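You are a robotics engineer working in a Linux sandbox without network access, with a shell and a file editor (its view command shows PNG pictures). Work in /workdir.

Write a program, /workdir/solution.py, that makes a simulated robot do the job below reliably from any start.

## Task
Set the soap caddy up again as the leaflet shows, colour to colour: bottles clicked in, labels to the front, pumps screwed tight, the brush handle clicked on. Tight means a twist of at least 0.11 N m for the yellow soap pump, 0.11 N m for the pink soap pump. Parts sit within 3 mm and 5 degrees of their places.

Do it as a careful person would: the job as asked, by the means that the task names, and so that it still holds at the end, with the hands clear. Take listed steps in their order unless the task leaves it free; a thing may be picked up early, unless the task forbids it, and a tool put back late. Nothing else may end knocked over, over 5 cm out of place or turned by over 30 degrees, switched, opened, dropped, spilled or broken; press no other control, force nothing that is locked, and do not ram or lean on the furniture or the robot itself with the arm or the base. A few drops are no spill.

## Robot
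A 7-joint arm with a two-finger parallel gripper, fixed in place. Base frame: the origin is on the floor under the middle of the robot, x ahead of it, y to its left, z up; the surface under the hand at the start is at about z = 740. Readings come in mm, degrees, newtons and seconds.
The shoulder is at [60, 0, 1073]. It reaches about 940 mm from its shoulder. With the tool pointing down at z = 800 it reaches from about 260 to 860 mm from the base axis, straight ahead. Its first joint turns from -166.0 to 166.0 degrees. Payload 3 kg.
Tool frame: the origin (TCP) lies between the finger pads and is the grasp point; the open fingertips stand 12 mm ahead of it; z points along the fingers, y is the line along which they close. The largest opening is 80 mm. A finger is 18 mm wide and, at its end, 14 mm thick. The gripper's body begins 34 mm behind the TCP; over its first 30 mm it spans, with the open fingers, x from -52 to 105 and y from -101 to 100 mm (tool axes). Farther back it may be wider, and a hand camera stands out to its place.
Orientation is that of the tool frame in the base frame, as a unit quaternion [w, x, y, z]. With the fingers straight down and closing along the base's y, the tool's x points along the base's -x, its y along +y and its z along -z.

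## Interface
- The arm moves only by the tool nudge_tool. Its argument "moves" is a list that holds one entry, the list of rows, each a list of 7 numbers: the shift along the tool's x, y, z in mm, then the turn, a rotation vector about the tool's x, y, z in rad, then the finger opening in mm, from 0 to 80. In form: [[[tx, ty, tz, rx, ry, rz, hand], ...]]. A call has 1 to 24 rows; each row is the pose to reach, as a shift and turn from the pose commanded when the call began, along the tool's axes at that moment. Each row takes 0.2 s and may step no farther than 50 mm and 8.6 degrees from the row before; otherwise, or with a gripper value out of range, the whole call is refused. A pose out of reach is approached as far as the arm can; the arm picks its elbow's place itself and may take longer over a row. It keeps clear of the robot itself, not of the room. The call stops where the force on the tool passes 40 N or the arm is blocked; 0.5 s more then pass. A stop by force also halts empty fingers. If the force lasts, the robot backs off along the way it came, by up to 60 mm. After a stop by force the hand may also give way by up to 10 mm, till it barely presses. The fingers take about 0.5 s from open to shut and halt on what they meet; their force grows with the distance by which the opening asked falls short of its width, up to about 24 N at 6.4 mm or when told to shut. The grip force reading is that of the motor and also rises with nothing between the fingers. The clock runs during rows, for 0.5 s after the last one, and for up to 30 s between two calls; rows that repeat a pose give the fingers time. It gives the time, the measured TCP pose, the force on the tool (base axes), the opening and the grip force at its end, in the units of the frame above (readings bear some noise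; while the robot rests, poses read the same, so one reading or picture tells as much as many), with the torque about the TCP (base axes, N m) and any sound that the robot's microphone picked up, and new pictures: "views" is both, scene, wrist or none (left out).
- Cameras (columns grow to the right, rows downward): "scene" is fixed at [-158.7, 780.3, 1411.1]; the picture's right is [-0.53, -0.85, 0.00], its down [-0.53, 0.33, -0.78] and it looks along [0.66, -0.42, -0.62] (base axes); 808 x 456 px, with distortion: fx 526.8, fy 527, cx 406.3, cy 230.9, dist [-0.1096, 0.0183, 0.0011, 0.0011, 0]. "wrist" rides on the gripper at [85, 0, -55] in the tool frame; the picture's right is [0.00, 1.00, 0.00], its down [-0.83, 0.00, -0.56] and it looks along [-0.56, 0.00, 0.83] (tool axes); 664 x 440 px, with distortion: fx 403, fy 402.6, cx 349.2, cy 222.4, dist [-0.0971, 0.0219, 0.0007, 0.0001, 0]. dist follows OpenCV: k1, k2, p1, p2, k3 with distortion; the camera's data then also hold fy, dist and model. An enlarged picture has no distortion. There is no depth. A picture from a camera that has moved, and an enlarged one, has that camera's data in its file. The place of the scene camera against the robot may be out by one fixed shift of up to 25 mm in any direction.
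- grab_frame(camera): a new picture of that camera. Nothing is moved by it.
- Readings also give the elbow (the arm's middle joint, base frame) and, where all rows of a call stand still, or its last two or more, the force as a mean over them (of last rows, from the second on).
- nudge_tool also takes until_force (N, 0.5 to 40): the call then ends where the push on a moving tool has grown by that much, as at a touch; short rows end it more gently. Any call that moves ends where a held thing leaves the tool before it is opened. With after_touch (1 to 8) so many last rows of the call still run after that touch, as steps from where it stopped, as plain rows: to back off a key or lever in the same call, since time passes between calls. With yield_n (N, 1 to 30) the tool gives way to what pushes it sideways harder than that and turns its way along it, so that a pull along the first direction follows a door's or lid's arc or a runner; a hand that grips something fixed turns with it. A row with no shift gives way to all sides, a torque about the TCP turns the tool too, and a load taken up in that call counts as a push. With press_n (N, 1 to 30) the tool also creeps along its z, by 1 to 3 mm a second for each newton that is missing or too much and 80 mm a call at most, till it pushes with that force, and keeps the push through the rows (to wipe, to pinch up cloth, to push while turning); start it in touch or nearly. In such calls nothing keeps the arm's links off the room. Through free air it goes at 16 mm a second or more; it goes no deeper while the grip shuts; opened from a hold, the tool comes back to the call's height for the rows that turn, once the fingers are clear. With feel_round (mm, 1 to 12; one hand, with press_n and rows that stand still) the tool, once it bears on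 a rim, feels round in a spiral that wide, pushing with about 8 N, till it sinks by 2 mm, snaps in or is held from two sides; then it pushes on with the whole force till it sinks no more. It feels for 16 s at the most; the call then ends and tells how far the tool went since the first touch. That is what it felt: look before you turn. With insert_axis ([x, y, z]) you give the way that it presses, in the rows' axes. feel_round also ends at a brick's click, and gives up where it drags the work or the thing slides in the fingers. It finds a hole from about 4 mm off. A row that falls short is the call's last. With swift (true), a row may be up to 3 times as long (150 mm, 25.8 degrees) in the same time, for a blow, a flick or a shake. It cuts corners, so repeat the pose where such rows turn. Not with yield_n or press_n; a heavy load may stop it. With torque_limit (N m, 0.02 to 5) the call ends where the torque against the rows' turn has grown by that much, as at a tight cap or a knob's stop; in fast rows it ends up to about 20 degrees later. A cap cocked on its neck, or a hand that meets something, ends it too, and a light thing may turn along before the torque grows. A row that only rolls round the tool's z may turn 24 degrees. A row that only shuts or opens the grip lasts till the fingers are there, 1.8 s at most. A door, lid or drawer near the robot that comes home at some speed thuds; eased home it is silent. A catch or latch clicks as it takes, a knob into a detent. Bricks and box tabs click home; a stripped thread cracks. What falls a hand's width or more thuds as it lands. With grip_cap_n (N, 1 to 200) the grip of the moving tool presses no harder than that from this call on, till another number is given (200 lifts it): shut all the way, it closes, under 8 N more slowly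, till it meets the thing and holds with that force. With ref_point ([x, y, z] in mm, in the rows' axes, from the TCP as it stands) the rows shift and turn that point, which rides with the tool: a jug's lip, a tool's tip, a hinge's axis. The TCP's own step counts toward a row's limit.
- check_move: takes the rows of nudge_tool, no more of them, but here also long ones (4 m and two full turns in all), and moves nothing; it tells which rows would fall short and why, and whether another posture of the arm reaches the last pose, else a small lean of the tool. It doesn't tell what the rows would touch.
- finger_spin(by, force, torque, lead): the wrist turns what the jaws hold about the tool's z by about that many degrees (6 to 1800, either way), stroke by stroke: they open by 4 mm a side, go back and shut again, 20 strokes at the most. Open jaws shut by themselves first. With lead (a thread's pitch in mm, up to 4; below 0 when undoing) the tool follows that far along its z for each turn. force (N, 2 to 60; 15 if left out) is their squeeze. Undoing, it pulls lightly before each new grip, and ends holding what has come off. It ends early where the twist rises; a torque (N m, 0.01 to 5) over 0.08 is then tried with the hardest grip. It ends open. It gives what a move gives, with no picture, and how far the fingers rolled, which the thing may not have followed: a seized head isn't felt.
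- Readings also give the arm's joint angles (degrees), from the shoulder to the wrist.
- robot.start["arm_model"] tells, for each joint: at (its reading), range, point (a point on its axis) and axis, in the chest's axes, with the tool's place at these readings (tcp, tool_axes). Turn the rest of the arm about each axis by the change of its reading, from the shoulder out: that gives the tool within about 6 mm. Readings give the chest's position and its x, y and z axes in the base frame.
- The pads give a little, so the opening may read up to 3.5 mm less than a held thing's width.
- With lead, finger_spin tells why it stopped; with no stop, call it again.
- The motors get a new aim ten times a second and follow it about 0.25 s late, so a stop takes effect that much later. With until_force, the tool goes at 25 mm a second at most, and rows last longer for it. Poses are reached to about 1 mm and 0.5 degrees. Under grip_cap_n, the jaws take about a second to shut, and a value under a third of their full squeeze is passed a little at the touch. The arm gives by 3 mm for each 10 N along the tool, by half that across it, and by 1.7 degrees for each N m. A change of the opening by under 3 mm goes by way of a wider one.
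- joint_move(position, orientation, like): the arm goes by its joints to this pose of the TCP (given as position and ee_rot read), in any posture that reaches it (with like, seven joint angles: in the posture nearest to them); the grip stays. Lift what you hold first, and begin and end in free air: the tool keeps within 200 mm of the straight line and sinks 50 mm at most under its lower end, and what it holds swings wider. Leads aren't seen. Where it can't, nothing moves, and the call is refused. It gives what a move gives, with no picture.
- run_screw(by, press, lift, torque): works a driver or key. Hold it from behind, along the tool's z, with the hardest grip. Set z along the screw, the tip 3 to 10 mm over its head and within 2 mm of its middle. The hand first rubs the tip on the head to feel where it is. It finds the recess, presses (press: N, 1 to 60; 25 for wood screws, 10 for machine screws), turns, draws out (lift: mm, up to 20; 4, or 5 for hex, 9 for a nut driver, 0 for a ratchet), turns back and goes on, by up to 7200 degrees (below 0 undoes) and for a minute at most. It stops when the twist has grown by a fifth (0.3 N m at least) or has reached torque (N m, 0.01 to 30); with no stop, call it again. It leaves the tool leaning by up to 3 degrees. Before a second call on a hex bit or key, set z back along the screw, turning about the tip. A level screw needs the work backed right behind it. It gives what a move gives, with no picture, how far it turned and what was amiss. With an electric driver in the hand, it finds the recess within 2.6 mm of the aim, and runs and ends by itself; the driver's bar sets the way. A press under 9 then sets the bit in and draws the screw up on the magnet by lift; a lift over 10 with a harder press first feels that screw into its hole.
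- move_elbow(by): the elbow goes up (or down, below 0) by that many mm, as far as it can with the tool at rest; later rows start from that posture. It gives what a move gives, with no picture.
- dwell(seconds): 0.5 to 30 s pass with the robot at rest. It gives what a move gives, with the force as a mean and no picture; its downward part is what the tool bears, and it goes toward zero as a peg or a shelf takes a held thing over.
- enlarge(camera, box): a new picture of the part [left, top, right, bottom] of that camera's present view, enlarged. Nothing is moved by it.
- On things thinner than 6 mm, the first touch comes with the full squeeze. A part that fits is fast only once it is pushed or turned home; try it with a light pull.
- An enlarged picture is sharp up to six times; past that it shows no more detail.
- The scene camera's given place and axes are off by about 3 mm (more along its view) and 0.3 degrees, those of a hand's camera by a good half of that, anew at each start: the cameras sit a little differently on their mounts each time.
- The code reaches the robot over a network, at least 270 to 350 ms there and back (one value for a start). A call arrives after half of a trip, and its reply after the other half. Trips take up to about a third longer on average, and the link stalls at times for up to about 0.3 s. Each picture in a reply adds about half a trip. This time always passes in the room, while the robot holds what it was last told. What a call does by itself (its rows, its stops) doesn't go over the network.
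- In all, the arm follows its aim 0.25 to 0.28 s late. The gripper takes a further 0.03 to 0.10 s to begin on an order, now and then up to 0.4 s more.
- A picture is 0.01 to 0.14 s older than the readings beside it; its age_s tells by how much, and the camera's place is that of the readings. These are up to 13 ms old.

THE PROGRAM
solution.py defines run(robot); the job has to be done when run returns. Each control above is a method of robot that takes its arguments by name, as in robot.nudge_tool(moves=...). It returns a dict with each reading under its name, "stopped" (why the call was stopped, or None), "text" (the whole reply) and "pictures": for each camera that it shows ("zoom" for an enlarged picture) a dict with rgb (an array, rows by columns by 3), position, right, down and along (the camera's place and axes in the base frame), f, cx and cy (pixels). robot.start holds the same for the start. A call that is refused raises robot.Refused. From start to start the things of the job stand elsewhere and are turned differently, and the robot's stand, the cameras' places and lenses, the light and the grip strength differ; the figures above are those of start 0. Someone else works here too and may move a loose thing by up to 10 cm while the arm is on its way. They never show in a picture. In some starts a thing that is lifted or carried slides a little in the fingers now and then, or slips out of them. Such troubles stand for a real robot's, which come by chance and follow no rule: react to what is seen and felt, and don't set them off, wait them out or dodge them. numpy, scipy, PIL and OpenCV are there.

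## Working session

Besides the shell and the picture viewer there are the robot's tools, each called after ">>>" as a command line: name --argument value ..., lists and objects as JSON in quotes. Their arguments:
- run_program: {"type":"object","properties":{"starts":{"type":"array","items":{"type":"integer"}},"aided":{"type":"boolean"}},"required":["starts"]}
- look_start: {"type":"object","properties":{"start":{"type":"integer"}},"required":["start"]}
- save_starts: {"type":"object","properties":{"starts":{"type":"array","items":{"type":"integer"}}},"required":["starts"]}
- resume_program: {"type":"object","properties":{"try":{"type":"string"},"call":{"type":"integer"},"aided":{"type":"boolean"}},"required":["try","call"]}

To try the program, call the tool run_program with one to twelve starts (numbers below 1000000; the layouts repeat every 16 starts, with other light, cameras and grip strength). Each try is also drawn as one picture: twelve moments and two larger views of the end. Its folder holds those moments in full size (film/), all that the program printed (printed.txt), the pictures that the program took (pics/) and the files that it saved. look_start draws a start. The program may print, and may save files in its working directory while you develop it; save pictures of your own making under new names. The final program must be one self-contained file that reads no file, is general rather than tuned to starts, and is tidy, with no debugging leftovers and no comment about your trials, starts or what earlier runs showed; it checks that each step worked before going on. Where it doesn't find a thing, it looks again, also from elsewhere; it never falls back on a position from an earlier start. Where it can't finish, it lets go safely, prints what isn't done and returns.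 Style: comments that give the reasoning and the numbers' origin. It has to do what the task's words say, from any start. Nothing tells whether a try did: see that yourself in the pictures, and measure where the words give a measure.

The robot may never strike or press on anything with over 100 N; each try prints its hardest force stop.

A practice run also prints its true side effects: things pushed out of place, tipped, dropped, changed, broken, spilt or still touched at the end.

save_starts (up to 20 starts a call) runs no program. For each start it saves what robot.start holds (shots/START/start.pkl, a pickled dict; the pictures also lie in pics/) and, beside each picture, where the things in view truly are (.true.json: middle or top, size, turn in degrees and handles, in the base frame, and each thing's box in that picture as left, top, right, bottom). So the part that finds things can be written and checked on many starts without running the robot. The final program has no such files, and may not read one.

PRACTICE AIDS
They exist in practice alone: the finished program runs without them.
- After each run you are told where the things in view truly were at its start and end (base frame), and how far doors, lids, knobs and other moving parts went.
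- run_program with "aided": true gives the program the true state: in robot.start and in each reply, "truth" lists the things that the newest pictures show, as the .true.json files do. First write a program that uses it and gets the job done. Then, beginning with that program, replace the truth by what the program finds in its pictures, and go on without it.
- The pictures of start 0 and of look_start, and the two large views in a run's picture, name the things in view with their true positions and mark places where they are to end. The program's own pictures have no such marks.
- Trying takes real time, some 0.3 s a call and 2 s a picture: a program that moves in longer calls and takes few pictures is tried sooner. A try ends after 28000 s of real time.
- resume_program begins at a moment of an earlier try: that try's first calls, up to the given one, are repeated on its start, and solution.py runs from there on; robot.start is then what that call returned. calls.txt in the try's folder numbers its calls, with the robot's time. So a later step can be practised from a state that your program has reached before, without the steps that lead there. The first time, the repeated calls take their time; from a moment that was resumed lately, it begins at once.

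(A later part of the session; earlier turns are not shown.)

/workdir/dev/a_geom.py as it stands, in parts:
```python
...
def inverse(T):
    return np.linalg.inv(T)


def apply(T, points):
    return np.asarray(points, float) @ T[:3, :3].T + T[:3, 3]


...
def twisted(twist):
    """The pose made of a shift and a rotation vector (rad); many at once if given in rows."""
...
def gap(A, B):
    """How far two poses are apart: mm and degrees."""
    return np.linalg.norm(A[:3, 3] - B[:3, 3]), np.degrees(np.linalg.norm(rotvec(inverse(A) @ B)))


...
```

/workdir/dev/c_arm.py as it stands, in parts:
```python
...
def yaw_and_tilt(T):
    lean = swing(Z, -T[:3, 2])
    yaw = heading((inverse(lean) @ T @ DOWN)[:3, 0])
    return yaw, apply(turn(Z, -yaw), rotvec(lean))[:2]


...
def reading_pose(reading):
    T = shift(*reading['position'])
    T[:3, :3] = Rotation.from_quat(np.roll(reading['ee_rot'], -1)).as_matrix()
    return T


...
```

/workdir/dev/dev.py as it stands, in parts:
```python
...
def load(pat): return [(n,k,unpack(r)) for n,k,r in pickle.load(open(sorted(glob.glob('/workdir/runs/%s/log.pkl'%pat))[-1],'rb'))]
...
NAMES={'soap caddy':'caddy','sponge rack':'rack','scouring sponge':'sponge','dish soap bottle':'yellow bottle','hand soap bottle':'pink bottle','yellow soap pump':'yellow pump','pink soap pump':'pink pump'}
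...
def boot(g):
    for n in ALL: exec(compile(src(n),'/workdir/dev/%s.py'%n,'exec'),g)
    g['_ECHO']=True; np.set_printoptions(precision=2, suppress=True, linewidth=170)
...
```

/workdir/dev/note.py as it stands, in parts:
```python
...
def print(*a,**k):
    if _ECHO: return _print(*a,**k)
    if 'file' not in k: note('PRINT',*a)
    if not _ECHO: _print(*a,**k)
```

View /workdir/runs/025_start0/film.png

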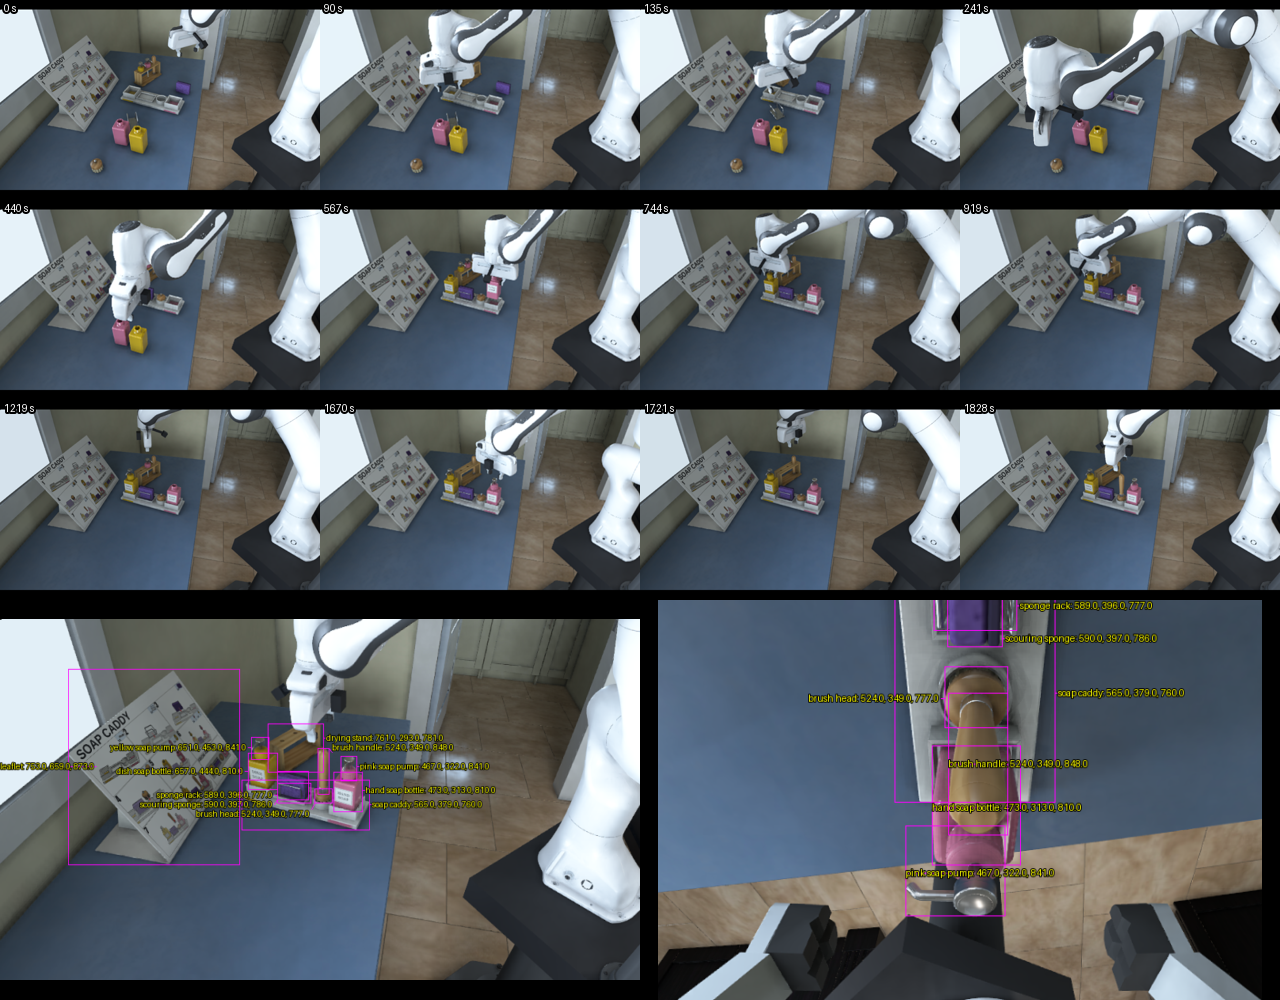

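```bash
cd /workdir/runs/025_start0; cut -c1-170 notes.txt | grep -v "press\|tighten"; ls -la . | head -20; du -sh .
```

```text
[42] way rack inf
[42] plan rack 0.17 tilt [0.0, 0.0] [0.0, 0.0, 41.0]
[59] in hand rack 0.79 [0.19, -0.37, 1.98, 0.36, -2.27, -0.01]
[62] PRINT rack in place: the thing slipped out of the fingers
[76] way rack inf
[76] plan rack 0.11 tilt [0.0, 0.0] [0.0, 0.0, 41.0]
[93] in hand rack 0.85 [0.3, 0.58, 1.82, -0.93, -1.62, -0.05]
[98] in hand rack 0.90 [-0.15, 0.19, 0.34, 0.4, -0.45, -0.19]
[107] put rack touched True high -1.07 [0.68, 0.22] [0.5, 0.1, 0.4] []
[110] done rack in place True
[110] way sponge 2.61
[110] plan sponge 2.52 tilt [0.0, 0.0] [0.0, -0.0, 57.0]
[126] in hand sponge 0.90 [-0.4, 0.35, -0.91, 0.07, 1.01, 0.09]
[131] in hand sponge 0.86 [-0.47, 0.44, 1.85, 0.17, 1.01, 0.12]
[140] put sponge touched True high 0.39 [-0.08, -0.05] [-0.1, 0.2, 0.3] []
[143] done sponge in place True
[143] way brush head inf
[143] plan brush head 4.10 tilt [0.0, -10.0] [-0.52, 0.0, 35.95]
[160] in hand brush head 0.75 [0.96, 0.95, -3.56, -0.17, -3.33, 0.05]
[165] in hand brush head 0.79 [1.53, -0.16, 0.12, 0.26, 0.17, -0.01]
[174] put brush head touched True high 3.01 [0.71, -0.14] [0.0, -0.6, 0.6] []
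[175] in hand brush head 0.70 [0.88, 0.26, -0.83, 0.08, 0.83, 0.02]
[177] in hand brush head 0.79 [-1.32, -0.08, 0.61, 0.28, -1.15, -0.0]
[181] put brush head touched True high 3.36 [0.23, 0.54] [0.4, -0.6, 0.5] []
[182] in hand brush head 0.69 [1.67, -0.02, -1.18, 0.2, 1.76, 0.01]
[184] in hand brush head 0.81 [-1.14, 0.08, 0.99, -0.01, -1.69, 0.01]
[193] put brush head touched True high 3.04 [-0.17, 0.25] [0.1, 0.2, 0.7] []
[194] in hand brush head 0.69 [0.45, 0.02, -0.41, -0.05, 0.72, 0.0]
[196] in hand brush head 0.82 [-0.72, 0.14, 0.35, 0.03, -1.02, 0.01]
[205] put brush head touched True high 6.52 [0.64, 0.72] [-0.2, 0.0, 0.8] []
[206] in hand brush head 0.69 [2.42, -0.09, -1.65, -0.12, 3.21, 0.01]
[207] PRINT brush head in place: the brush head does not go into its place
[215] in hand brush head 0.73 [-10.16, -0.98, 10.73, 0.4, 1.56, -0.19]
[224] put brush head touched False high -2.44 [-1.2, -0.29] [0.7, -0.6, -1.2] []
[227] PRINT the brush head is not where it was
[239] way brush head inf
[239] plan brush head 3.42 tilt [0.0, 0.0] [0.0, -0.0, 36.0]
[256] in hand brush head 0.83 [0.78, -0.29, -0.4, 0.5, -0.26, -0.02]
[261] in hand brush head 0.87 [-0.99, -0.12, -0.07, 0.34, -0.33, -0.02]
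[270] put brush head touched True high 0.26 [0.48, 0.08] [-0.9, 0.1, 0.4] []
[273] done brush head in place True
[273] way yellow bottle 2.27
[273] plan yellow bottle 0.39 tilt [0.0, 0.0] [0.0, 0.0, 83.0]
[291] in hand yellow bottle 0.94 [-1.22, -0.67, 1.69, 0.71, -1.93, -0.05]
[299] in hand yellow bottle 0.94 [-0.3, 0.94, 1.08, -0.77, 1.9, 0.1]
[304] put yellow bottle touched True high 17.18 [0.24, 0.59] [1.2, 0.6, -1.9] []
[305] in hand yellow bottle 0.95 [0.13, 0.2, -0.23, -0.14, -0.28, 0.01]
[307] in hand yellow bottle 0.96 [0.07, -0.09, 0.08, 0.07, -0.02, -0.02]
[316] put yellow bottle touched True high 5.93 [-0.19, -0.14] [1.2, 0.1, -2.9] []
[336] done yellow bottle clicked in place True
[336] way pink bottle 2.39
[336] plan pink bottle 0.41 tilt [0.0, 0.0] [0.0, 0.0, 83.0]
[354] in hand pink bottle 0.91 [-2.91, 0.3, 0.24, 0.14, 0.97, -0.05]
[360] in hand pink bottle 0.94 [3.32, 0.36, -0.75, 0.17, -0.15, -0.06]
[369] put pink bottle touched True high 0.71 [0.23, -1.29] [4.0, 0.9, -4.8] ['snap']
[373] done pink bottle clicked in place True
[373] way yellow pump 3.33
[373] plan yellow pump 1.71 tilt [0.0, 0.0] [0.0, 0.0, 17.0]
[392] in hand yellow pump 0.85 [-0.45, 1.26, 0.25, -0.08, 0.27, 0.02]
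[397] in hand yellow pump 0.81 [-0.22, -0.69, 2.91, 0.17, -0.98, 0.01]
[406] put yellow pump touched True high 3.53 [-0.04, 0.34] [0.7, -0.4, -0.7] []
[407] in hand yellow pump 0.81 [0.19, -0.1, -0.11, 0.01, 0.3, 0.01]
[409] in hand yellow pump 0.82 [-0.48, -0.01, 0.31, 0.1, 0.07, 0.03]
[418] put yellow pump touched True high 3.23 [0.01, 0.28] [-0.7, -0.3, -0.2] []
[419] in hand yellow pump 0.82 [0.37, -0.17, -0.39, -0.07, 0.09, 0.01]
[421] in hand yellow pump 0.81 [-0.14, 0.18, 0.3, 0.01, -0.25, 0.06]
[428] put yellow pump touched False high -0.37 [-0.06, 0.36] [-0.3, -0.4, 2.2] ['pop']
[431] done yellow pump on its bottle True
[446] stroke 180 166.80 False [1.2, -1.0, 1.8] [-0.09, -0.11, 0.08] ['pop']
[464] stroke 180 333.90 False [0.1, -1.1, -0.2] [-0.04, 0.03, -0.01] ['pop']
[482] stroke 180 500.40 False [0.7, 0.4, 0.6] [-0.01, -0.03, -0.01] ['pop']
[500] stroke 180 666.70 False [-0.2, -1.8, 0.7] [-0.07, 0.08, 0.03] ['pop']
[598] stroke 180 836.10 True [0.3, -0.6, 0.4] [-0.01, 0.0, 0.2] ['pop']
[601] tight 0.18 1.81 [1.92, 1.8]
[697] stroke 180 849.10 True [0.6, -0.1, 0.1] [-0.01, 0.0, 0.16] ['pop']
[700] tight 0.16 1.56 [2.1, 12.36]
[750] stroke 180 858.80 True [0.6, 0.4, 0.7] [0.0, 0.02, 0.36] ['pop']
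[753] tight 0.37 1.49 [3.77, 23.5]
[753] done yellow pump tight True
[753] side 4.25 [0.0, 38.0] [0.0, 16.01, 98.49]
[779] done yellow bottle still clicked in True
[779] way pink pump 3.30
[779] plan pink pump 1.68 tilt [0.0, 0.0] [0.0, 0.0, 17.0]
[800] in hand pink pump 0.85 [0.7, 0.03, 0.25, -0.01, -0.66, 0.0]
[805] in hand pink pump 0.83 [-0.87, -0.71, 0.5, 0.22, 0.04, -0.03]
[814] put pink pump touched True high -0.29 [-0.69, -0.34] [-0.3, 0.2, -2.1] ['pop']
[817] done pink pump on its bottle True
[832] stroke 180 173.40 False [1.5, 0.9, 0.0] [0.03, -0.02, -0.02] ['pop']
[850] stroke 180 345.90 False [0.1, 1.5, 2.3] [0.0, 0.09, -0.01] ['pop']
[866] stroke 180 512.60 False [0.6, -0.1, 0.7] [0.01, 0.02, 0.01] ['pop']
[884] stroke 180 674.30 False [-0.1, 0.2, 0.1] [0.04, 0.0, 0.02] ['pop']
[932] stroke 180 831.80 True [0.5, 0.1, 0.5] [0.02, -0.02, 0.17] ['pop']
[935] tight 0.20 2.18 [2.81, 5.12]
[1031] stroke 180 845.20 True [0.6, -0.6, -0.8] [0.0, 0.0, 0.09] ['pop']
[1034] tight 0.10 2.24 [2.45, 11.52]
[1079] stroke 180 855.20 True [-0.7, 0.0, -0.2] [-0.01, 0.02, 0.23] ['pop']
[1082] tight 0.20 2.00 [3.1, 19.5]
[1082] done pink pump tight True
[1082] side 3.97 [0.0, 38.0] [0.0, 16.01, 98.49]
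[1102] done pink bottle still clicked in True
[1102] way brush handle inf
[1102] plan brush handle 0.28 tilt [0.0, 0.0] [0.0, 0.0, 97.0]
[1121] PRINT brush handle clicked in place: the thing slipped out of the fingers
[1136] way brush handle inf
[1136] plan brush handle 0.05 tilt [0.0, 0.0] [0.0, 0.0, 97.0]
[1153] in hand brush handle 0.85 [-1.14, -0.57, 0.69, 0.21, 1.46, 0.01]
[1158] in hand brush handle 0.88 [-0.24, -0.23, -0.15, 0.03, 0.25, 0.0]
[1167] put brush handle touched True high -0.54 [-0.52, -0.59] [-0.7, 0.2, -0.3] ['snap']
[1171] done brush handle clicked in place True
[1174] PRINT The caddy is set up.
total 43184
drwxr-xr-x  4 agent agent     4096 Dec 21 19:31 .
drwxr-xr-x 36 agent agent     4096 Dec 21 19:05 ..
-rw-r--r--  1 agent agent    26052 Jan  1  1970 calls.txt
drwxr-xr-x  2 agent agent     4096 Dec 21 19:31 film
-rw-r--r--  1 agent agent  1396787 Jan  1  1970 film.png
-rw-r--r--  1 agent agent 42653645 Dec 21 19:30 log.pkl
-rw-r--r--  1 agent agent     8853 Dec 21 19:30 notes.txt
drwxr-xr-x  2 agent agent    12288 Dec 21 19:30 pics
-rw-r--r--  1 agent agent      258 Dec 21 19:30 printed.txt
-rw-r--r--  1 agent agent    93946 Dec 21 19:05 solution.py
83M	.
```

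```bash
cd /workdir/dev; export OMP_NUM_THREADS=1 OPENBLAS_NUM_THREADS=1
cat >> dev.py <<'EOF'
def rawload(pat): return pickle.load(open(sorted(glob.glob('/workdir/runs/%s/log.pkl'%pat))[-1],'rb'))
def show(log,a,b,thing=None):
    for i in range(a,b+1):
        n,k,r=log[i][:3]; s='%d %s'%(i,n[:5])
        if n=='nudge_tool':
            m=np.array(k['moves'][0]); s+=' %dx%s g%.0f %s'%(len(m),np.r_[m[-1,:3],np.degrees(m[-1,3:6])].round(1).tolist(),m[-1,6],{a[:6]:b for a,b in k.items() if a!='moves'} or '')
        if 'position' in r and n!='grab_frame':
            T=reading_pose(r); s+=' t%.1f p%s y%.1f f%s tq%.2f w%.1f'%(r['t'],r['position'],yaw_and_tilt(T)[0],r.get('mean force',r['force']),r['wrist_torque'][2],r['grip_width'])
        if r.get('stopped'): s+=' STOP '+r['stopped'][:70]
        s+=''.join(' H:'+h for h in re.findall(r'heard: ([^\n;]*)',r.get('text','')))
        if n=='grab_frame':
            s+=' '+k['camera']
            for t in r.get('truth') or []:
                if thing and NAMES.get(t['name'],t['name'])==thing: s+=' true %s yaw %s tilt %s inhand %s'%(t['centre'],t['yaw'],t['tilt'],apply(inverse(reading_pose(r)),t['centre']).round(1) if 'position' in r else '')
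        _print(s.replace(', ',','))
EOF
cat > ../tmp/t11.py <<'EOF'
exec(open('/workdir/dev/dev.py').read()); boot(globals())
log=rawload('025*'); t0=0; c=collections.defaultdict(lambda:[0,0.])
for n,k,r in log[1:]:
    key=n+' '+','.join(x for x in k if x!='moves')+(' '+k['camera'] if 'camera' in k else '')
    c[key][0]+=1
    if 't' in r: c[key][1]+=r['t']-t0; t0=r['t']
for k,v in c.items(): print(k,v[0],'%.0f s'%v[1])
print([ (n,{a:b for a,b in r.items() if a in('text','would fall short')}) for n,k,r in log if n=='check_move'][0])
print(log[59][2].keys())
show(log,50,64,'rack'); show(log,1116,1123,'brush handle'); show(log,444,446); show(log,514,522)
EOF
python ../tmp/t11.py; grep "tighten" ../runs/025*/notes.txt | awk '{printf "%s ", $3}'
```

```text
check_move  53 0 s
nudge_tool  639 1216 s
grab_frame camera wrist 92 0 s
grab_frame camera scene 17 0 s
nudge_tool until_force 58 157 s
dwell seconds 301 395 s
nudge_tool torque_limit 14 60 s
('check_move', {'text': 'every row is in reach'})
dict_keys(['stopped', 'text', 'taken', 'truth', 'pictures'])
50 nudge 1x[-0.5,-0.5,-0.7,-0.0,-0.2,-0.0] g56  t96.0 p[468.4,534.9,811.6] y162.2 f[0.2,1.2,-0.1] tq0.01 w56.0
51 nudge 1x[-0.8,0.4,0.6,-0.0,-0.2,-0.0] g56  t97.0 p[467.3,534.1,810.3] y162.2 f[0.3,0.5,0.0] tq0.01 w56.0
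52 nudge 1x[-0.0,-0.7,-0.7,-0.1,0.2,-0.0] g56  t98.0 p[467.4,535.9,812.2] y162.2 f[0.5,0.7,-0.4] tq0.00 w56.0
53 nudge 7x[0.3,1.1,31.2,-0.0,-0.2,-0.0] g56 {'until_': 4} t100.3 p[467.2,534.7,780.7] y162.2 f[-0.7,-0.3,0.2] tq0.00 w56.0
54 nudge 1x[0.3,-0.1,-0.3,0.0,0.2,-0.0] g56  t101.3 p[466.9,534.9,780.8] y162.2 f[0.4,-0.5,-0.5] tq0.00 w56.0
55 nudge 1x[0.6,-0.0,-0.2,0.1,-0.2,-0.0] g56  t102.3 p[468.7,534.2,781.1] y162.2 f[0.2,0.1,-0.2] tq-0.03 w56.0
56 nudge 1x[-1.3,-0.1,0.1,-0.1,0.2,-0.0] g56  t103.4 p[466.4,535.4,781.2] y162.2 f[-0.1,0.1,-0.5] tq-0.01 w56.0
57 nudge 1x[0.0,0.0,0.0,0.0,0.0,0.0] g0  t105.1 p[466.9,535.1,781.1] y162.1 f[0.18,-0.11,-0.3] tq0.02 w42.5
58 nudge 2x[0.1,0.0,-12.0,0.0,-0.0,-0.0] g0  t106.4 p[466.5,533.7,793.2] y162.1 f[-0.2,0.0,-0.5] tq0.00 w42.5
59 grab_ wrist true [468.0,533.0,775.0] yaw 162.0 tilt 0 inhand 
60 check
61 nudge 2x[0.1,0.0,-23.9,0.0,-0.0,-0.0] g0  t108.7 p[466.7,533.7,816.1] y162.1 f[-0.3,0.3,-1.1] tq0.02 w42.5
62 nudge 12x[158.5,92.1,-0.2,1.0,2.3,-53.5] g0  t111.6 p[573.1,418.7,817.0] y-151.6 f[0.9,-1.2,0.1] tq-0.03 w0.0 STOP stopped in row 11: the held thing left the tool; the commanded pose is
63 nudge 7x[-0.0,0.0,-40.0,0.0,-0.0,-0.0] g0  t113.9 p[570.1,420.1,857.1] y-151.7 f[0.0,0.2,1.2] tq0.01 w0.0
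64 nudge 6x[3.1,0.3,-85.3,-0.0,0.0,0.0] g0  t115.9 p[569.4,418.7,942.8] y-151.7 f[0.6,0.3,-0.3] tq0.01 w0.0
1116 nudge 9x[-1.0,0.2,41.6,-0.0,-0.1,0.1] g37 {'until_': 4} t1730.4 p[777.5,241.4,843.8] y-158.2 f[0.5,-0.3,-0.4] tq0.02 w36.9
1117 nudge 1x[0.8,0.8,-0.4,-0.1,0.0,0.1] g37  t1731.5 p[778.4,240.9,845.2] y-158.2 f[1.1,-0.4,0.7] tq-0.01 w36.9
1118 nudge 1x[0.2,0.0,1.0,-0.2,-0.1,0.1] g37  t1732.5 p[778.4,240.8,843.6] y-158.2 f[0.1,0.0,0.2] tq0.00 w36.9
1119 nudge 1x[0.2,-0.1,-0.6,-0.2,-0.1,0.1] g37  t1733.5 p[778.9,241.0,844.1] y-158.2 f[0.3,1.0,-0.4] tq-0.01 w36.9
1120 nudge 1x[0.0,0.0,0.0,0.0,0.0,0.0] g0  t1734.8 p[778.9,240.7,844.0] y-158.2 f[-0.01,-0.33,0.23] tq0.02 w24.4
1121 nudge 14x[-0.8,0.4,-84.0,0.0,0.0,0.0] g0  t1738.0 p[778.4,241.0,915.7] y-158.2 f[0.0,0.0,0.4] tq0.02 w0.0 STOP stopped in row 12: the held thing left the tool; the commanded pose is
1122 nudge 7x[0.0,0.0,-40.0,0.0,0.0,0.0] g0  t1740.2 p[778.9,241.1,955.9] y-158.2 f[0.5,-1.3,-0.3] tq-0.01 w0.0
1123 nudge 1x[0.0,-0.0,0.0,0.0,0.0,0.0] g0  t1741.2 p[778.8,241.1,955.5] y-158.2 f[-0.15,0.03,-0.25] tq0.01 w0.0
444 dwell t701.9 p[656.2,445.9,876.5] y124.2 f[-0.27,0.26,-0.24] tq-0.02 w46.4
445 nudge 1x[0.0,0.0,0.0,0.0,0.0,0.0] g0  t703.1 p[656.3,446.0,876.5] y124.5 f[0.38,0.05,0.05] tq-0.01 w33.5
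446 nudge 23x[0.0,0.0,1.6,0.0,0.0,180.0] g0 {'torque': 0.15} t708.5 p[655.3,445.9,875.7] y-55.5 f[1.2,-1.0,1.8] tq0.08 w33.5
514 nudge 1x[-0.0,0.6,0.1,0.1,-0.1,0.1] g46  t838.3 p[656.5,444.7,870.9] y123.5 f[-0.5,-0.2,-0.8] tq0.00 w46.5
515 dwell t839.6 p[656.3,444.7,870.7] y123.5 f[0.13,0.03,0.05] tq0.01 w46.5
516 dwell t840.9 p[656.3,444.7,870.7] y123.5 f[0.12,-0.23,-0.07] tq-0.01 w46.5
517 nudge 1x[0.0,0.0,0.0,0.0,0.0,0.0] g0  t842.6 p[656.3,444.7,870.8] y123.5 f[0.07,0.24,0.1] tq0.04 w33.3
518 nudge 23x[0.0,0.0,1.6,0.0,0.0,180.0] g0 {'torque': 0.15} t848.1 p[656.0,445.3,869.5] y-48.7 f[-0.2,-0.6,0.3] tq0.06 w33.3 STOP stopped in row 23: the torque grew by the amount asked; the commanded 
519 nudge 2x[0.0,0.0,0.0,0.0,0.0,0.7] g0  t849.4 p[656.0,445.2,869.5] y-49.2 f[-0.5,-0.2,-0.7] tq0.00 w33.3
520 dwell t850.7 p[656.0,445.2,869.5] y-49.2 f[-0.18,0.06,0.14] tq0.00 w33.3
521 dwell t852.0 p[656.0,445.2,869.5] y-49.2 f[0.05,-0.14,0.21] tq-0.02 w33.3
522 dwell t853.3 p[656.0,445.2,869.5] y-49.2 f[-0.04,0.04,-0.07] tq-0.01 w33.3
-0.00 0.01 0.00 0.01 0.17 0.13 0.17 0.18 0.16 0.18 0.14 0.17 0.19 0.15 0.12 0.18 -0.03 -0.03 -0.03 -0.04 -0.02 0.00 0.10 0.01 0.08 -0.00 0.02 0.04 0.00 0.01 0.07 0.16 -0.01 -0.01 -0.03 -0.01 0.04 0.20 0.37 0.01 0.00 0.10 0.18 0.16 0.20 0.00 0.00 -0.03 -0.02 -0.04 -0.04 0.14 0.14 0.18 0.17 0.17 0.15 0.12 0.11 0.14 0.10 -0.03 -0.03 -0.01 -0.00 0.01 0.20 
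```

```bash
cd /workdir/dev; export OMP_NUM_THREADS=1 OPENBLAS_NUM_THREADS=1
cat > ../tmp/t11.py <<'EOF'
exec(open('/workdir/dev/dev.py').read()); boot(globals())
log=rawload('025*')
print(log[518][2]['text'][:900]); print(log[59][2]['taken'])
for i in (431,601,700,753,778):
    print(i,[(t['name'][:8],t['centre'],t['yaw'],t['tilt']) for t in log[i][2].get('truth',[]) if t['name'] in('yellow soap pump','dish soap bottle','soap caddy')])
for a,b in ((519,598),(716,750)):
  print([(round(yaw_and_tilt(reading_pose(r))[0],1),r['wrist_torque'][2],r['grip_width'],r['grip_force']) for n,k,r in log[a:b] if n=='nudge_tool'])
# commanded vs measured
C=reading_pose(log[0][2]); E=[]; last=C
for i,(n,k,r) in enumerate(log[1:],1):
    if n=='nudge_tool':
        m=np.array(k['moves'][0]); C=C@twisted(m[-1,:6]); M=reading_pose(r)
        if r['stopped']: C=M
        else: E.append(np.r_[i,np.linalg.norm(m[-1,:3]),(M-C)[:3,3],gap(M,C)[1],(M-last)[:3,3]])
        last=M
E=np.array(E); print(E[:48,:6].round(1).tolist()); print(E[:,2:6].std(0),np.abs(E[:,2:6]).max(0))
EOF
python ../tmp/t11.py
```

```text
t: 848.1
position: [656.0, 445.3, 869.5]
ee_rot: [0.002, 0.412, 0.911, 0.002]
force: [-0.2, -0.6, 0.3]
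wrist_torque: [0.06, 0.0, 0.06]
grip_width: 33.3
grip_force: 24.6
joint angles: [51.9, 50.5, -21.4, 75.3, 19.4, 57.5, 76.1]
elbow: [265.1, 212.8, 1214.1]
joints allow a turn about the tool's z of: [50.0, -310.0]
chest position: [0.1, 0.0, 1073.1]
chest axes: [[1.0, 0.0, 0.0], [0.0, 1.0, 0.0], [0.0, 0.0, 1.0]]
stopped in row 23: the torque grew by the amount asked; the commanded pose is now the measured one

431 [('soap cad', [565.0, 379.0, 760.0], -144.0, 0), ('dish soa', [657.0, 445.0, 810.0], -145.0, 0), ('yellow s', [663.0, 437.0, 849.0], 35.0, 0)]
601 [('soap cad', [565.0, 379.0, 760.0], -144.0, 0), ('dish soa', [657.0, 445.0, 811.0], -146.0, 0), ('yellow s', [651.0, 453.0, 842.0], -144.0, 0)]
700 [('soap cad', [565.0, 379.0, 760.0], -144.0, 0), ('dish soa', [657.0, 445.0, 811.0], -147.0, 0), ('yellow s', [651.0, 453.0, 842.0], -146.0, 0)]
753 [('soap cad', [565.0, 379.0, 760.0], -144.0, 0), ('dish soa', [657.0, 444.0, 811.0], -147.0, 0), ('yellow s', [651.0, 453.0, 842.0], -146.0, 0)]
778 [('soap cad', [565.0, 379.0, 760.0], -144.0, 0), ('dish soa', [657.0, 445.0, 810.0], -146.0, 0), ('yellow s', [651.0, 453.0, 841.0], -146.0, 0)]
[(np.float64(-49.2), 0.0, 33.3, 24.3), (np.float64(-49.7), -0.02, 33.3, 23.7), (np.float64(-50.7), 0.0, 33.3, 23.9), (np.float64(-51.1), 0.02, 33.3, 23.2), (np.float64(-51.4), 0.16, 33.3, 23.7), (np.float64(-52.3), 0.14, 33.3, 23.9), (np.float64(-53.0), 0.2, 33.3, 24.2), (np.float64(-53.7), 0.18, 33.3, 23.9), (np.float64(-54.5), 0.17, 33.3, 24.8), (np.float64(-55.2), 0.2, 33.3, 23.9), (np.float64(-55.9), 0.15, 33.3, 24.6), (np.float64(-56.8), 0.22, 33.3, 24.2), (np.float64(-57.0), 0.19, 33.3, 24.2), (np.float64(-57.9), 0.14, 33.3, 24.2), (np.float64(-58.7), 0.17, 33.4, 24.0), (np.float64(-59.3), 0.25, 33.4, 23.9)]
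[(np.float64(107.0), 0.03, 32.7, 23.8), (np.float64(106.3), 0.0, 32.7, 23.9), (np.float64(105.8), 0.01, 32.7, 23.5), (np.float64(105.0), -0.02, 32.7, 23.8), (np.float64(104.1), 0.08, 32.7, 23.5), (np.float64(104.1), 0.24, 32.7, 23.8), (np.float64(103.6), 0.48, 32.7, 23.8)]
[[2.0, 192.2, 0.5, -0.4, -0.4, 0.0], [3.0, 103.1, -0.5, 0.4, 0.7, 0.2], [4.0, 1.7, -0.7, 0.2, 1.0, 0.2], [7.0, 170.8, -1.1, 0.2, -0.1, 0.2], [8.0, 22.8, -1.2, -0.0, 1.4, 0.3], [11.0, 22.7, -0.2, 0.5, 0.7, 0.3], [12.0, 171.4, 0.3, 0.5, -1.5, 0.3], [13.0, 2.0, 0.2, -0.3, -1.1, 0.3], [16.0, 171.3, 0.2, -0.2, 0.1, 0.3], [17.0, 25.5, -0.1, 0.3, 1.0, 0.3], [20.0, 23.3, -0.6, -0.8, 0.9, 0.3], [21.0, 169.8, -0.3, -1.4, 1.1, 0.5], [24.0, 240.9, 0.9, -0.5, -0.2, 0.2], [25.0, 202.5, -0.5, 1.5, 0.7, 0.2], [28.0, 96.1, 0.3, -0.3, -0.8, 0.2], [29.0, 96.8, -0.5, 0.1, -0.3, 0.3], [30.0, 1.9, -0.3, -0.3, 0.1, 0.2], [33.0, 72.5, -0.3, 0.2, 0.0, 0.0], [34.0, 72.5, -0.2, 0.4, 0.4, 0.1], [35.0, 72.6, 0.8, -0.1, -0.0, 0.3], [36.0, 30.5, 0.5, 1.0, -0.9, 0.1], [39.0, 145.0, -0.3, 0.5, 0.5, 0.1], [40.0, 145.2, 0.1, 0.0, -0.7, 0.2], [44.0, 335.4, -0.3, -0.1, 0.2, 0.1], [45.0, 7.8, 0.4, -0.1, 0.1, 0.3], [48.0, 130.9, -0.3, -0.8, -0.6, 0.1], [50.0, 1.0, 0.6, -0.7, 0.0, 0.2], [51.0, 1.1, 0.4, -1.3, -0.7, 0.1], [52.0, 1.0, 0.3, -0.1, 0.5, 0.2], [53.0, 31.2, 0.1, -0.1, 0.2, 0.1], [54.0, 0.4, -0.5, 0.0, 0.0, 0.2], [55.0, 0.7, 0.7, -0.5, 0.1, 0.2], [56.0, 1.3, -0.4, 0.2, 0.3, 0.2], [57.0, 0.0, 0.1, -0.1, 0.2, 0.2], [58.0, 12.0, -0.3, -1.5, 0.3, 0.2], [61.0, 23.9, -0.2, -1.5, -0.6, 0.2], [63.0, 40.0, -1.6, 1.9, 0.1, 0.2], [64.0, 85.4, -2.3, 0.3, 0.4, 0.2], [65.0, 0.0, -1.6, 0.9, 0.0, 0.1], [69.0, 106.1, -0.7, 0.1, 0.8, 0.4], [70.0, 1.9, -0.2, 0.1, 0.7, 0.5], [73.0, 71.1, -1.5, 1.7, 0.8, 0.3], [74.0, 70.3, -0.4, 1.4, 1.3, 0.7], [75.0, 1.5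, -0.9, 1.8, 0.3, 0.3], [78.0, 74.9, -1.4, -0.2, -0.4, 0.3], [79.0, 2.0, -1.2, 0.9, -0.1, 0.3], [82.0, 131.3, -0.5, 1.1, 0.2, 0.3], [84.0, 0.4, -0.1, 1.5, -0.2, 0.5]]
[0.72 0.75 0.74 0.16] [2.68 3.36 2.9  0.86]
```

```bash
cd /workdir/dev; export OMP_NUM_THREADS=1 OPENBLAS_NUM_THREADS=1
cat > ../tmp/t11.py <<'EOF'
exec(open('/workdir/dev/dev.py').read()); boot(globals())
log=rawload('025*'); notes={int(l[1:l.index(']')]):l for l in open(glob.glob('/workdir/runs/025*/notes.txt')[0]) if 'in hand' in l}
prev={}; tq=[]
for i,(n,k,r) in enumerate(log):
    if 'position' in r:
        T=reading_pose(r)
        if n=='nudge_tool' and k['moves'][0][-1][6]>0 and T[2,2]<-.99: tq.append(r['wrist_torque'][2])
        if n=='nudge_tool' and k['moves'][0][-1][6]==0 and opened: T0=T; before=dict(prev); fresh=True
        if n=='nudge_tool': opened=k['moves'][0][-1][6]>0
    for t in r.get('truth') or []: prev[NAMES.get(t['name'],t['name'])]=t
    if i in notes:
        name=notes[i].split('in hand ')[1].split(' 0.')[0]; t=prev[name]; h=apply(inverse(T),t['centre'])
        if fresh: last=apply(inverse(T0),before[name]['centre'])
        print(i,name,'true d',(h-last).round(1),'tilt',t['tilt'],'est',notes[i].split(' 0.',1)[1][3:].strip(), '*' if fresh else ''); last=h; fresh=False
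print(np.mean(tq),np.std(tq),[np.mean(x).round(3) for x in np.array_split(tq,8)])
EOF
python ../tmp/t11.py
```

```text
59 rack true d [-0.7 -0.2  0.1] tilt 0 est [0.19, -0.37, 1.98, 0.36, -2.27, -0.01] *
93 rack true d [ 0.9  0.6 -0.3] tilt 0 est [0.3, 0.58, 1.82, -0.93, -1.62, -0.05] *
98 rack true d [-0.6  0.3  0.1] tilt 1 est [-0.15, 0.19, 0.34, 0.4, -0.45, -0.19] 
126 sponge true d [-0.4  0.6 -0.1] tilt 1 est [-0.4, 0.35, -0.91, 0.07, 1.01, 0.09] *
131 sponge true d [0.7 0.1 0.5] tilt 2 est [-0.47, 0.44, 1.85, 0.17, 1.01, 0.12] 
160 brush head true d [-1.2  1.3 -1.8] tilt 0 est [0.96, 0.95, -3.56, -0.17, -3.33, 0.05] *
165 brush head true d [ 1.  -0.7  0.3] tilt 3 est [1.53, -0.16, 0.12, 0.26, 0.17, -0.01] 
175 brush head true d [ 0.2  0.7 -0.6] tilt 3 est [0.88, 0.26, -0.83, 0.08, 0.83, 0.02] 
177 brush head true d [-0.6 -0.6  0.1] tilt 3 est [-1.32, -0.08, 0.61, 0.28, -1.15, -0.0] 
182 brush head true d [ 0.1 -0.1  0.1] tilt 3 est [1.67, -0.02, -1.18, 0.2, 1.76, 0.01] 
184 brush head true d [-0.2  0.4  0.6] tilt 3 est [-1.14, 0.08, 0.99, -0.01, -1.69, 0.01] 
194 brush head true d [ 0.3 -0.4 -1. ] tilt 3 est [0.45, 0.02, -0.41, -0.05, 0.72, 0.0] 
196 brush head true d [0.2 0.3 0.4] tilt 3 est [-0.72, 0.14, 0.35, 0.03, -1.02, 0.01] 
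206 brush head true d [ 0.4  0.  -0. ] tilt 4 est [2.42, -0.09, -1.65, -0.12, 3.21, 0.01] 
215 brush head true d [-0.5 -0.3 -0.5] tilt 1 est [-10.16, -0.98, 10.73, 0.4, 1.56, -0.19] 
256 brush head true d [-0.  -0.6 -0.8] tilt 1 est [0.78, -0.29, -0.4, 0.5, -0.26, -0.02] *
261 brush head true d [-0.6 -0.1 -0.2] tilt 0 est [-0.99, -0.12, -0.07, 0.34, -0.33, -0.02] 
291 yellow bottle true d [ 0.1 -0.5  0. ] tilt 0 est [-1.22, -0.67, 1.69, 0.71, -1.93, -0.05] *
299 yellow bottle true d [-0.2 -0.8 -0.4] tilt 2 est [-0.3, 0.94, 1.08, -0.77, 1.9, 0.1] 
305 yellow bottle true d [-0.5  0.3  0.4] tilt 0 est [0.13, 0.2, -0.23, -0.14, -0.28, 0.01] 
307 yellow bottle true d [-0.4  0.2 -0. ] tilt 0 est [0.07, -0.09, 0.08, 0.07, -0.02, -0.02] 
354 pink bottle true d [-2.2  0.2 -0.2] tilt 0 est [-2.91, 0.3, 0.24, 0.14, 0.97, -0.05] *
360 pink bottle true d [0.8 0.2 0.2] tilt 1 est [3.32, 0.36, -0.75, 0.17, -0.15, -0.06] 
392 yellow pump true d [-0.1  1.5  0.3] tilt 0 est [-0.45, 1.26, 0.25, -0.08, 0.27, 0.02] *
397 yellow pump true d [0.3 0.1 2.7] tilt 0 est [-0.22, -0.69, 2.91, 0.17, -0.98, 0.01] 
407 yellow pump true d [ 0.2  0.3 -0. ] tilt 1 est [0.19, -0.1, -0.11, 0.01, 0.3, 0.01] 
409 yellow pump true d [-0.9 -0.2  0.7] tilt 1 est [-0.48, -0.01, 0.31, 0.1, 0.07, 0.03] 
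419 yellow pump true d [ 0.8  0.  -0.8] tilt 0 est [0.37, -0.17, -0.39, -0.07, 0.09, 0.01] 
421 yellow pump true d [-0.3 -0.4  0.2] tilt 0 est [-0.14, 0.18, 0.3, 0.01, -0.25, 0.06] 
800 pink pump true d [ 0.1 -0.1  0.5] tilt 0 est [0.7, 0.03, 0.25, -0.01, -0.66, 0.0] *
805 pink pump true d [ 0.3  0.2 -0.2] tilt 1 est [-0.87, -0.71, 0.5, 0.22, 0.04, -0.03] 
1153 brush handle true d [ 0.3 -0.2 -0.7] tilt 1 est [-1.14, -0.57, 0.69, 0.21, 1.46, 0.01] *
1158 brush handle true d [-0.7 -0.6  0.7] tilt 1 est [-0.24, -0.23, -0.15, 0.03, 0.25, 0.0] 
0.0014506172839506169 0.020818009911036106 [np.float64(-0.005), np.float64(-0.002), np.float64(0.002), np.float64(0.003), np.float64(-0.001), np.float64(0.004), np.float64(0.003), np.float64(0.008)]
```

```bash
cd /workdir/dev; for f in e9 e10 e11 e12 e13 e14 e15 e16; do echo "## $f"; cut -c1-220 $f.py; done | head -150; ls ../runs
```

```text
## e9
def run(robot):
    a=B(robot); a.hand=0
    a.Z(0)
    a.Z(29); a.Z(2)
    for k in range(12):
        r=a.Z(0.7)
        if 'snap' in r['text']: break
    a.Z(0,78); a.Z(0,0); a.Z(0,78); a.Z(0,0)
    for k in range(14):
        r=a.Z(-0.5)
        if 'pop' in r['text']: break
    a.T('hand soap bottle')
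    for k in range(16):
        r=a.Z(0.7)
        if 'snap' in r['text']: break
    a.Z(0,78); a.Z(-27,78); a.Z(0,0); a.Z(2); a.Z(-2)
    for k in range(10):
        r=a.Z(-0.7)
        if 'pop' in r['text']: break
    a.T('hand soap bottle')
## e10
def run(robot):
    a=B(robot); a.hand=0
    P=a.pose(); P[2,3]=886; a.move(P,step=10); P[2,3]=880.5; a.move(P,step=3); a.show('880')
    a.Z(0,44); a.T('pink soap pump'); a.Z(-50,44); a.Z(0,0)
    a.N('press',[[0,0,2*k,0,0,0,0] for k in range(1,12)],until_force=4)
    for k in range(4): a.Z(1.5)
    a.T('pink soap pump','hand soap bottle')
    a.Z(-15); a.Z(0,44); P[2,3]=877; a.move(P,step=10); a.show('877')
    for w in (38,36,35,34.5,34,33.5,33,32.5,32,31,30,0):
        r=a.Z(0,w)
    a.T('pink soap pump','hand soap bottle')
## e11
def run(robot):
    a=B(robot); a.hand=80
    a.Z(0,80); a.Z(-45); a.Z(-45); P0=a.pose()
    c=np.array([562.8,274,0]); u=rz(3.4)@[1,0,0]
    R=down([0,0,0],3.4,-55); print(R[:3,:3])
    G=R.copy(); G[:3,3]=c-15*u+[0,0,833]
    U=G.copy(); U[:3,3]+=-60*u+[0,0,120]
    a.move(U); a.show('U')
    U=G.copy(); U[:3,3]+=-50*G[:3,2]; a.move(U); a.move(G,step=10); a.show('G')
    a.Z(0,0); a.zoom('scene',G[:3,3],120) if a.grab('scene') else 0
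    d=G[:3,:3].T@[0,0,-1.]
    for k in range(8):
        r=a.N('push',[[*(1.0*d),0,0,0,0]]*3)
        if 'snap' in r['text']: break
    a.T('pink soap pump','hand soap bottle')
    a.Z(0,80); a.Z(-50)
    U=G.copy(); U[:3,3]+=-60*u+[0,0,120]; a.move(U); a.move(down(c+[0,0,960],3.4)); a.move(down(c+[0,0,925],3.4)); a.Z(0,0)
    a.N('press',[[0,0,2*k,0,0,0,0] for k in range(1,12)],until_force=4)
    for k in range(4): a.Z(1.5)
    a.Z(-15); a.Z(0,50); a.move(down(c+[0,0,869],3.4),step=10); a.Z(0,0)
    for k in range(8):
        r=a.Z(-0.7)
        if 'pop' in r['text']: break
    a.T('pink soap pump','hand soap bottle')
## e12
def run(robot):
    a=B(robot); a.hand=0
    P=a.pose(); P[2,3]=886; a.move(P,step=10); P[2,3]=880.5; a.move(P,step=3); a.show('880')
    a.Z(0,44); a.Z(3.5,44)
    for w in (38,35,34.5,34,33.7,33.4,33.1,32.8,32.5,32,31,30,0):
        r=a.Z(0,w,5); print('   gf',r['grip_force'])
        if 'pop' in r['text']: break
    a.T('pink soap pump','hand soap bottle')
## e13
def run(robot):
    a=B(robot); a.hand=0
    a.N('pre',[[0,0,0,0,0,-np.radians(112*k/6),0] for k in range(1,7)])
    c=np.array([562.8,274,0])
    a.move(down(c+[0,0,886],160),step=10); a.move(down(c+[0,0,870],160),step=2,until_force=4); a.show('touch')
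    a.T('pink soap pump','hand soap bottle')
    a.Z(2)
    for s in range(7):
        r=a.N('turn',[[0,0,1.35*k/12,0,0,np.radians(15*k),0] for k in range(1,13)],torque_limit=0.15)
        a.T('pink soap pump')
        if r['stopped']: break
        a.Z(0,80,1)
        a.N('back',[[0,0,0,0,0,-np.radians(20*k),80] for k in range(1,10)])
        a.Z(0,0,1)
    for k in range(8):
        r=a.N('fine',[[0,0,0,0,0,np.radians(0.7),0]]*3)
        q=[robot.dwell(seconds=0.5)['wrist_torque'][2] for i in range(4)]; print(q)
        if np.mean(q)>0.28: break
    a.T('pink soap pump','hand soap bottle')
    a.Z(0,80,1); a.Z(-45); a.Z(-45)
    a.T('pink soap pump','hand soap bottle')
    # handle
    h=np.array([817.6,198.8,0]); 
    a.move(down([562,274,1020],48)); a.hand=45; a.move(down(h+[0,0,1000],-42)); a.move(down(h+[0,0,845],-42),step=30); a.show('at handle'); a.grab('wrist','handle open')
    a.Z(0,0,1); a.N('lift',[[0,0,-10*k,0,0,0,0] for k in range(1,12)]); a.T('brush handle'); a.grab('wrist','handle held')
    q=np.array([559.07,336.84,0])
    a.move(down(h+[0,0,1040],-42)); a.move(down(q+[0,0,1040],93)); a.move(down(q+[0,0,905],93),step=30); a.show('over'); a.T('brush handle','brush head'); a.grab('wrist','handle over'); a.zoom('wrist',q+[0,0,800],50,'han
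    a.save()
## e14
def run(robot):
    a=B(robot); a.hand=0
    a.Z(3)
    for k in range(24):
        r=a.Z(1)
        if r['mean force'][2]>25 or 'snap' in r['text']: break
    a.T('brush handle','brush head')
    a.Z(0,45,1); a.Z(0,0,1)
    for k in range(8):
        r=a.Z(-1.5)
    a.T('brush handle','brush head')
    a.Z(8); a.Z(2); a.Z(2); a.Z(0,45,1); a.Z(-45); a.T('brush handle','brush head')
    a.grab('wrist','done'); a.zoom('wrist',np.array([559,337,820]),70,'done'); a.zoom('scene',np.array([559,337,820]),120,'done')
## e15
def run(robot):
    a=B(robot); a.hand=78
    C=np.array([556.1,386.75,0]); cy=-86.59
    def cad(x,z): return C+rz(cy)@np.array([x,0,z])+[0,0,740]
    def go(p,yaw,lean=0,h=1000):
        U=a.pose(); U[2,3]=max(h,U[2,3]); a.move(U)
        a.move(down([p[0],p[1],h],yaw,lean)); T=down(p,yaw,lean); r=a.move(T,step=30); assert not r['stopped']; a.move(T)
    h=np.array([817.6,198.8,0])
    a.hand=45; go(h+[0,0,845],-42); a.show('at handle'); a.grab('wrist','handle open')
    a.Z(0,0,1); r=a.N('lift',[[0,0,-10*k,0,0,0,0] for k in range(1,12)]); assert r['grip_width']>20; a.T('brush handle'); a.grab('wrist','handle held')
    q=np.array([559.07,336.84,0])
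    go(q+[0,0,905],3,h=1040); a.show('over'); a.T('brush handle','brush head'); a.grab('wrist','handle over'); a.zoom('wrist',q+[0,0,800],50,'handle over')
    a.Z(6)
    for k in range(20):
        r=a.Z(1.2)
        if r['mean force'][2]>25 or 'snap' in r['text']: break
    a.T('brush handle','brush head')
    a.Z(2);a.Z(2)
    a.Z(0,45,1); a.Z(0,0,1)
    for k in range(6):
        r=a.Z(-2.5)
    a.T('brush handle','brush head')
    a.Z(9); a.Z(3); a.Z(3); a.Z(0,45,1); a.Z(-45); a.T('brush handle','brush head')
    a.grab('wrist','done'); a.zoom('wrist',np.array([559,337,820]),70,'done'); a.zoom('scene',np.array([559,337,820]),120,'done')
    a.save()
## e16
def run(robot):
    a=B(robot); a.hand=65
    C=np.array([556.1,386.75,0]); cy=-86.59
    def cad(x,z): return C+rz(cy)@np.array([x,0,z])+[0,0,740]
    def go(p,yaw,lean=0,h=1000):
        U=a.pose(); U[2,3]=max(h,U[2,3]); a.move(U)
        a.move(down([p[0],p[1],h],yaw,lean)); T=down(p,yaw,lean); r=a.move(T,step=30); assert not r['stopped']; a.move(T)
    a.hand=50; go([458.4,211.3,790],-76.5); a.Z(0,0,1); a.Z(-40)
    go(cad(-31,14+4+50+50),cy); a.grab('wrist','sponge over'); a.T('scouring sponge','sponge rack')
    a.move(down(cad(-31,14+4+50-8),cy),step=4,until_force=4); a.show('sponge in'); a.T('scouring sponge','sponge rack'); a.grab('wrist','sponge in')
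    a.Z(0,36,1); a.Z(-45);a.Z(-45); a.T('scouring sponge','sponge rack'); a.grab('wrist','sponge done'); a.zoom('scene',cad(-31,40),70,'done')
    for P,yaw,el in (([687,663,873],40,35),([687,663,873],20,45),([687,663,873],70,45),([777,236,800],20,40),([777,236,800],60,40),([777,236,800],-20,45),([777,236,800],-42,80)):
        a.move(a.view(P,yaw,400 if P[2]>850 else 260,el)); a.grab('wrist','look')
002_start8
003_start1
003_start17
003_start23
003_start7
004_start12
005_start8
006_start12
007_start12
008_start12
009_start12
010_start12
011_start12
012_start12
013_start12
014_start12
015_start12
016_start12
017_start12
018_start12
019_start12
020_start12
021_start12
022_start12
023_start12
024_start100
024_start101
024_start102
024_start103
024_start96
024_start97
024_start98
024_start99
025_start0
```

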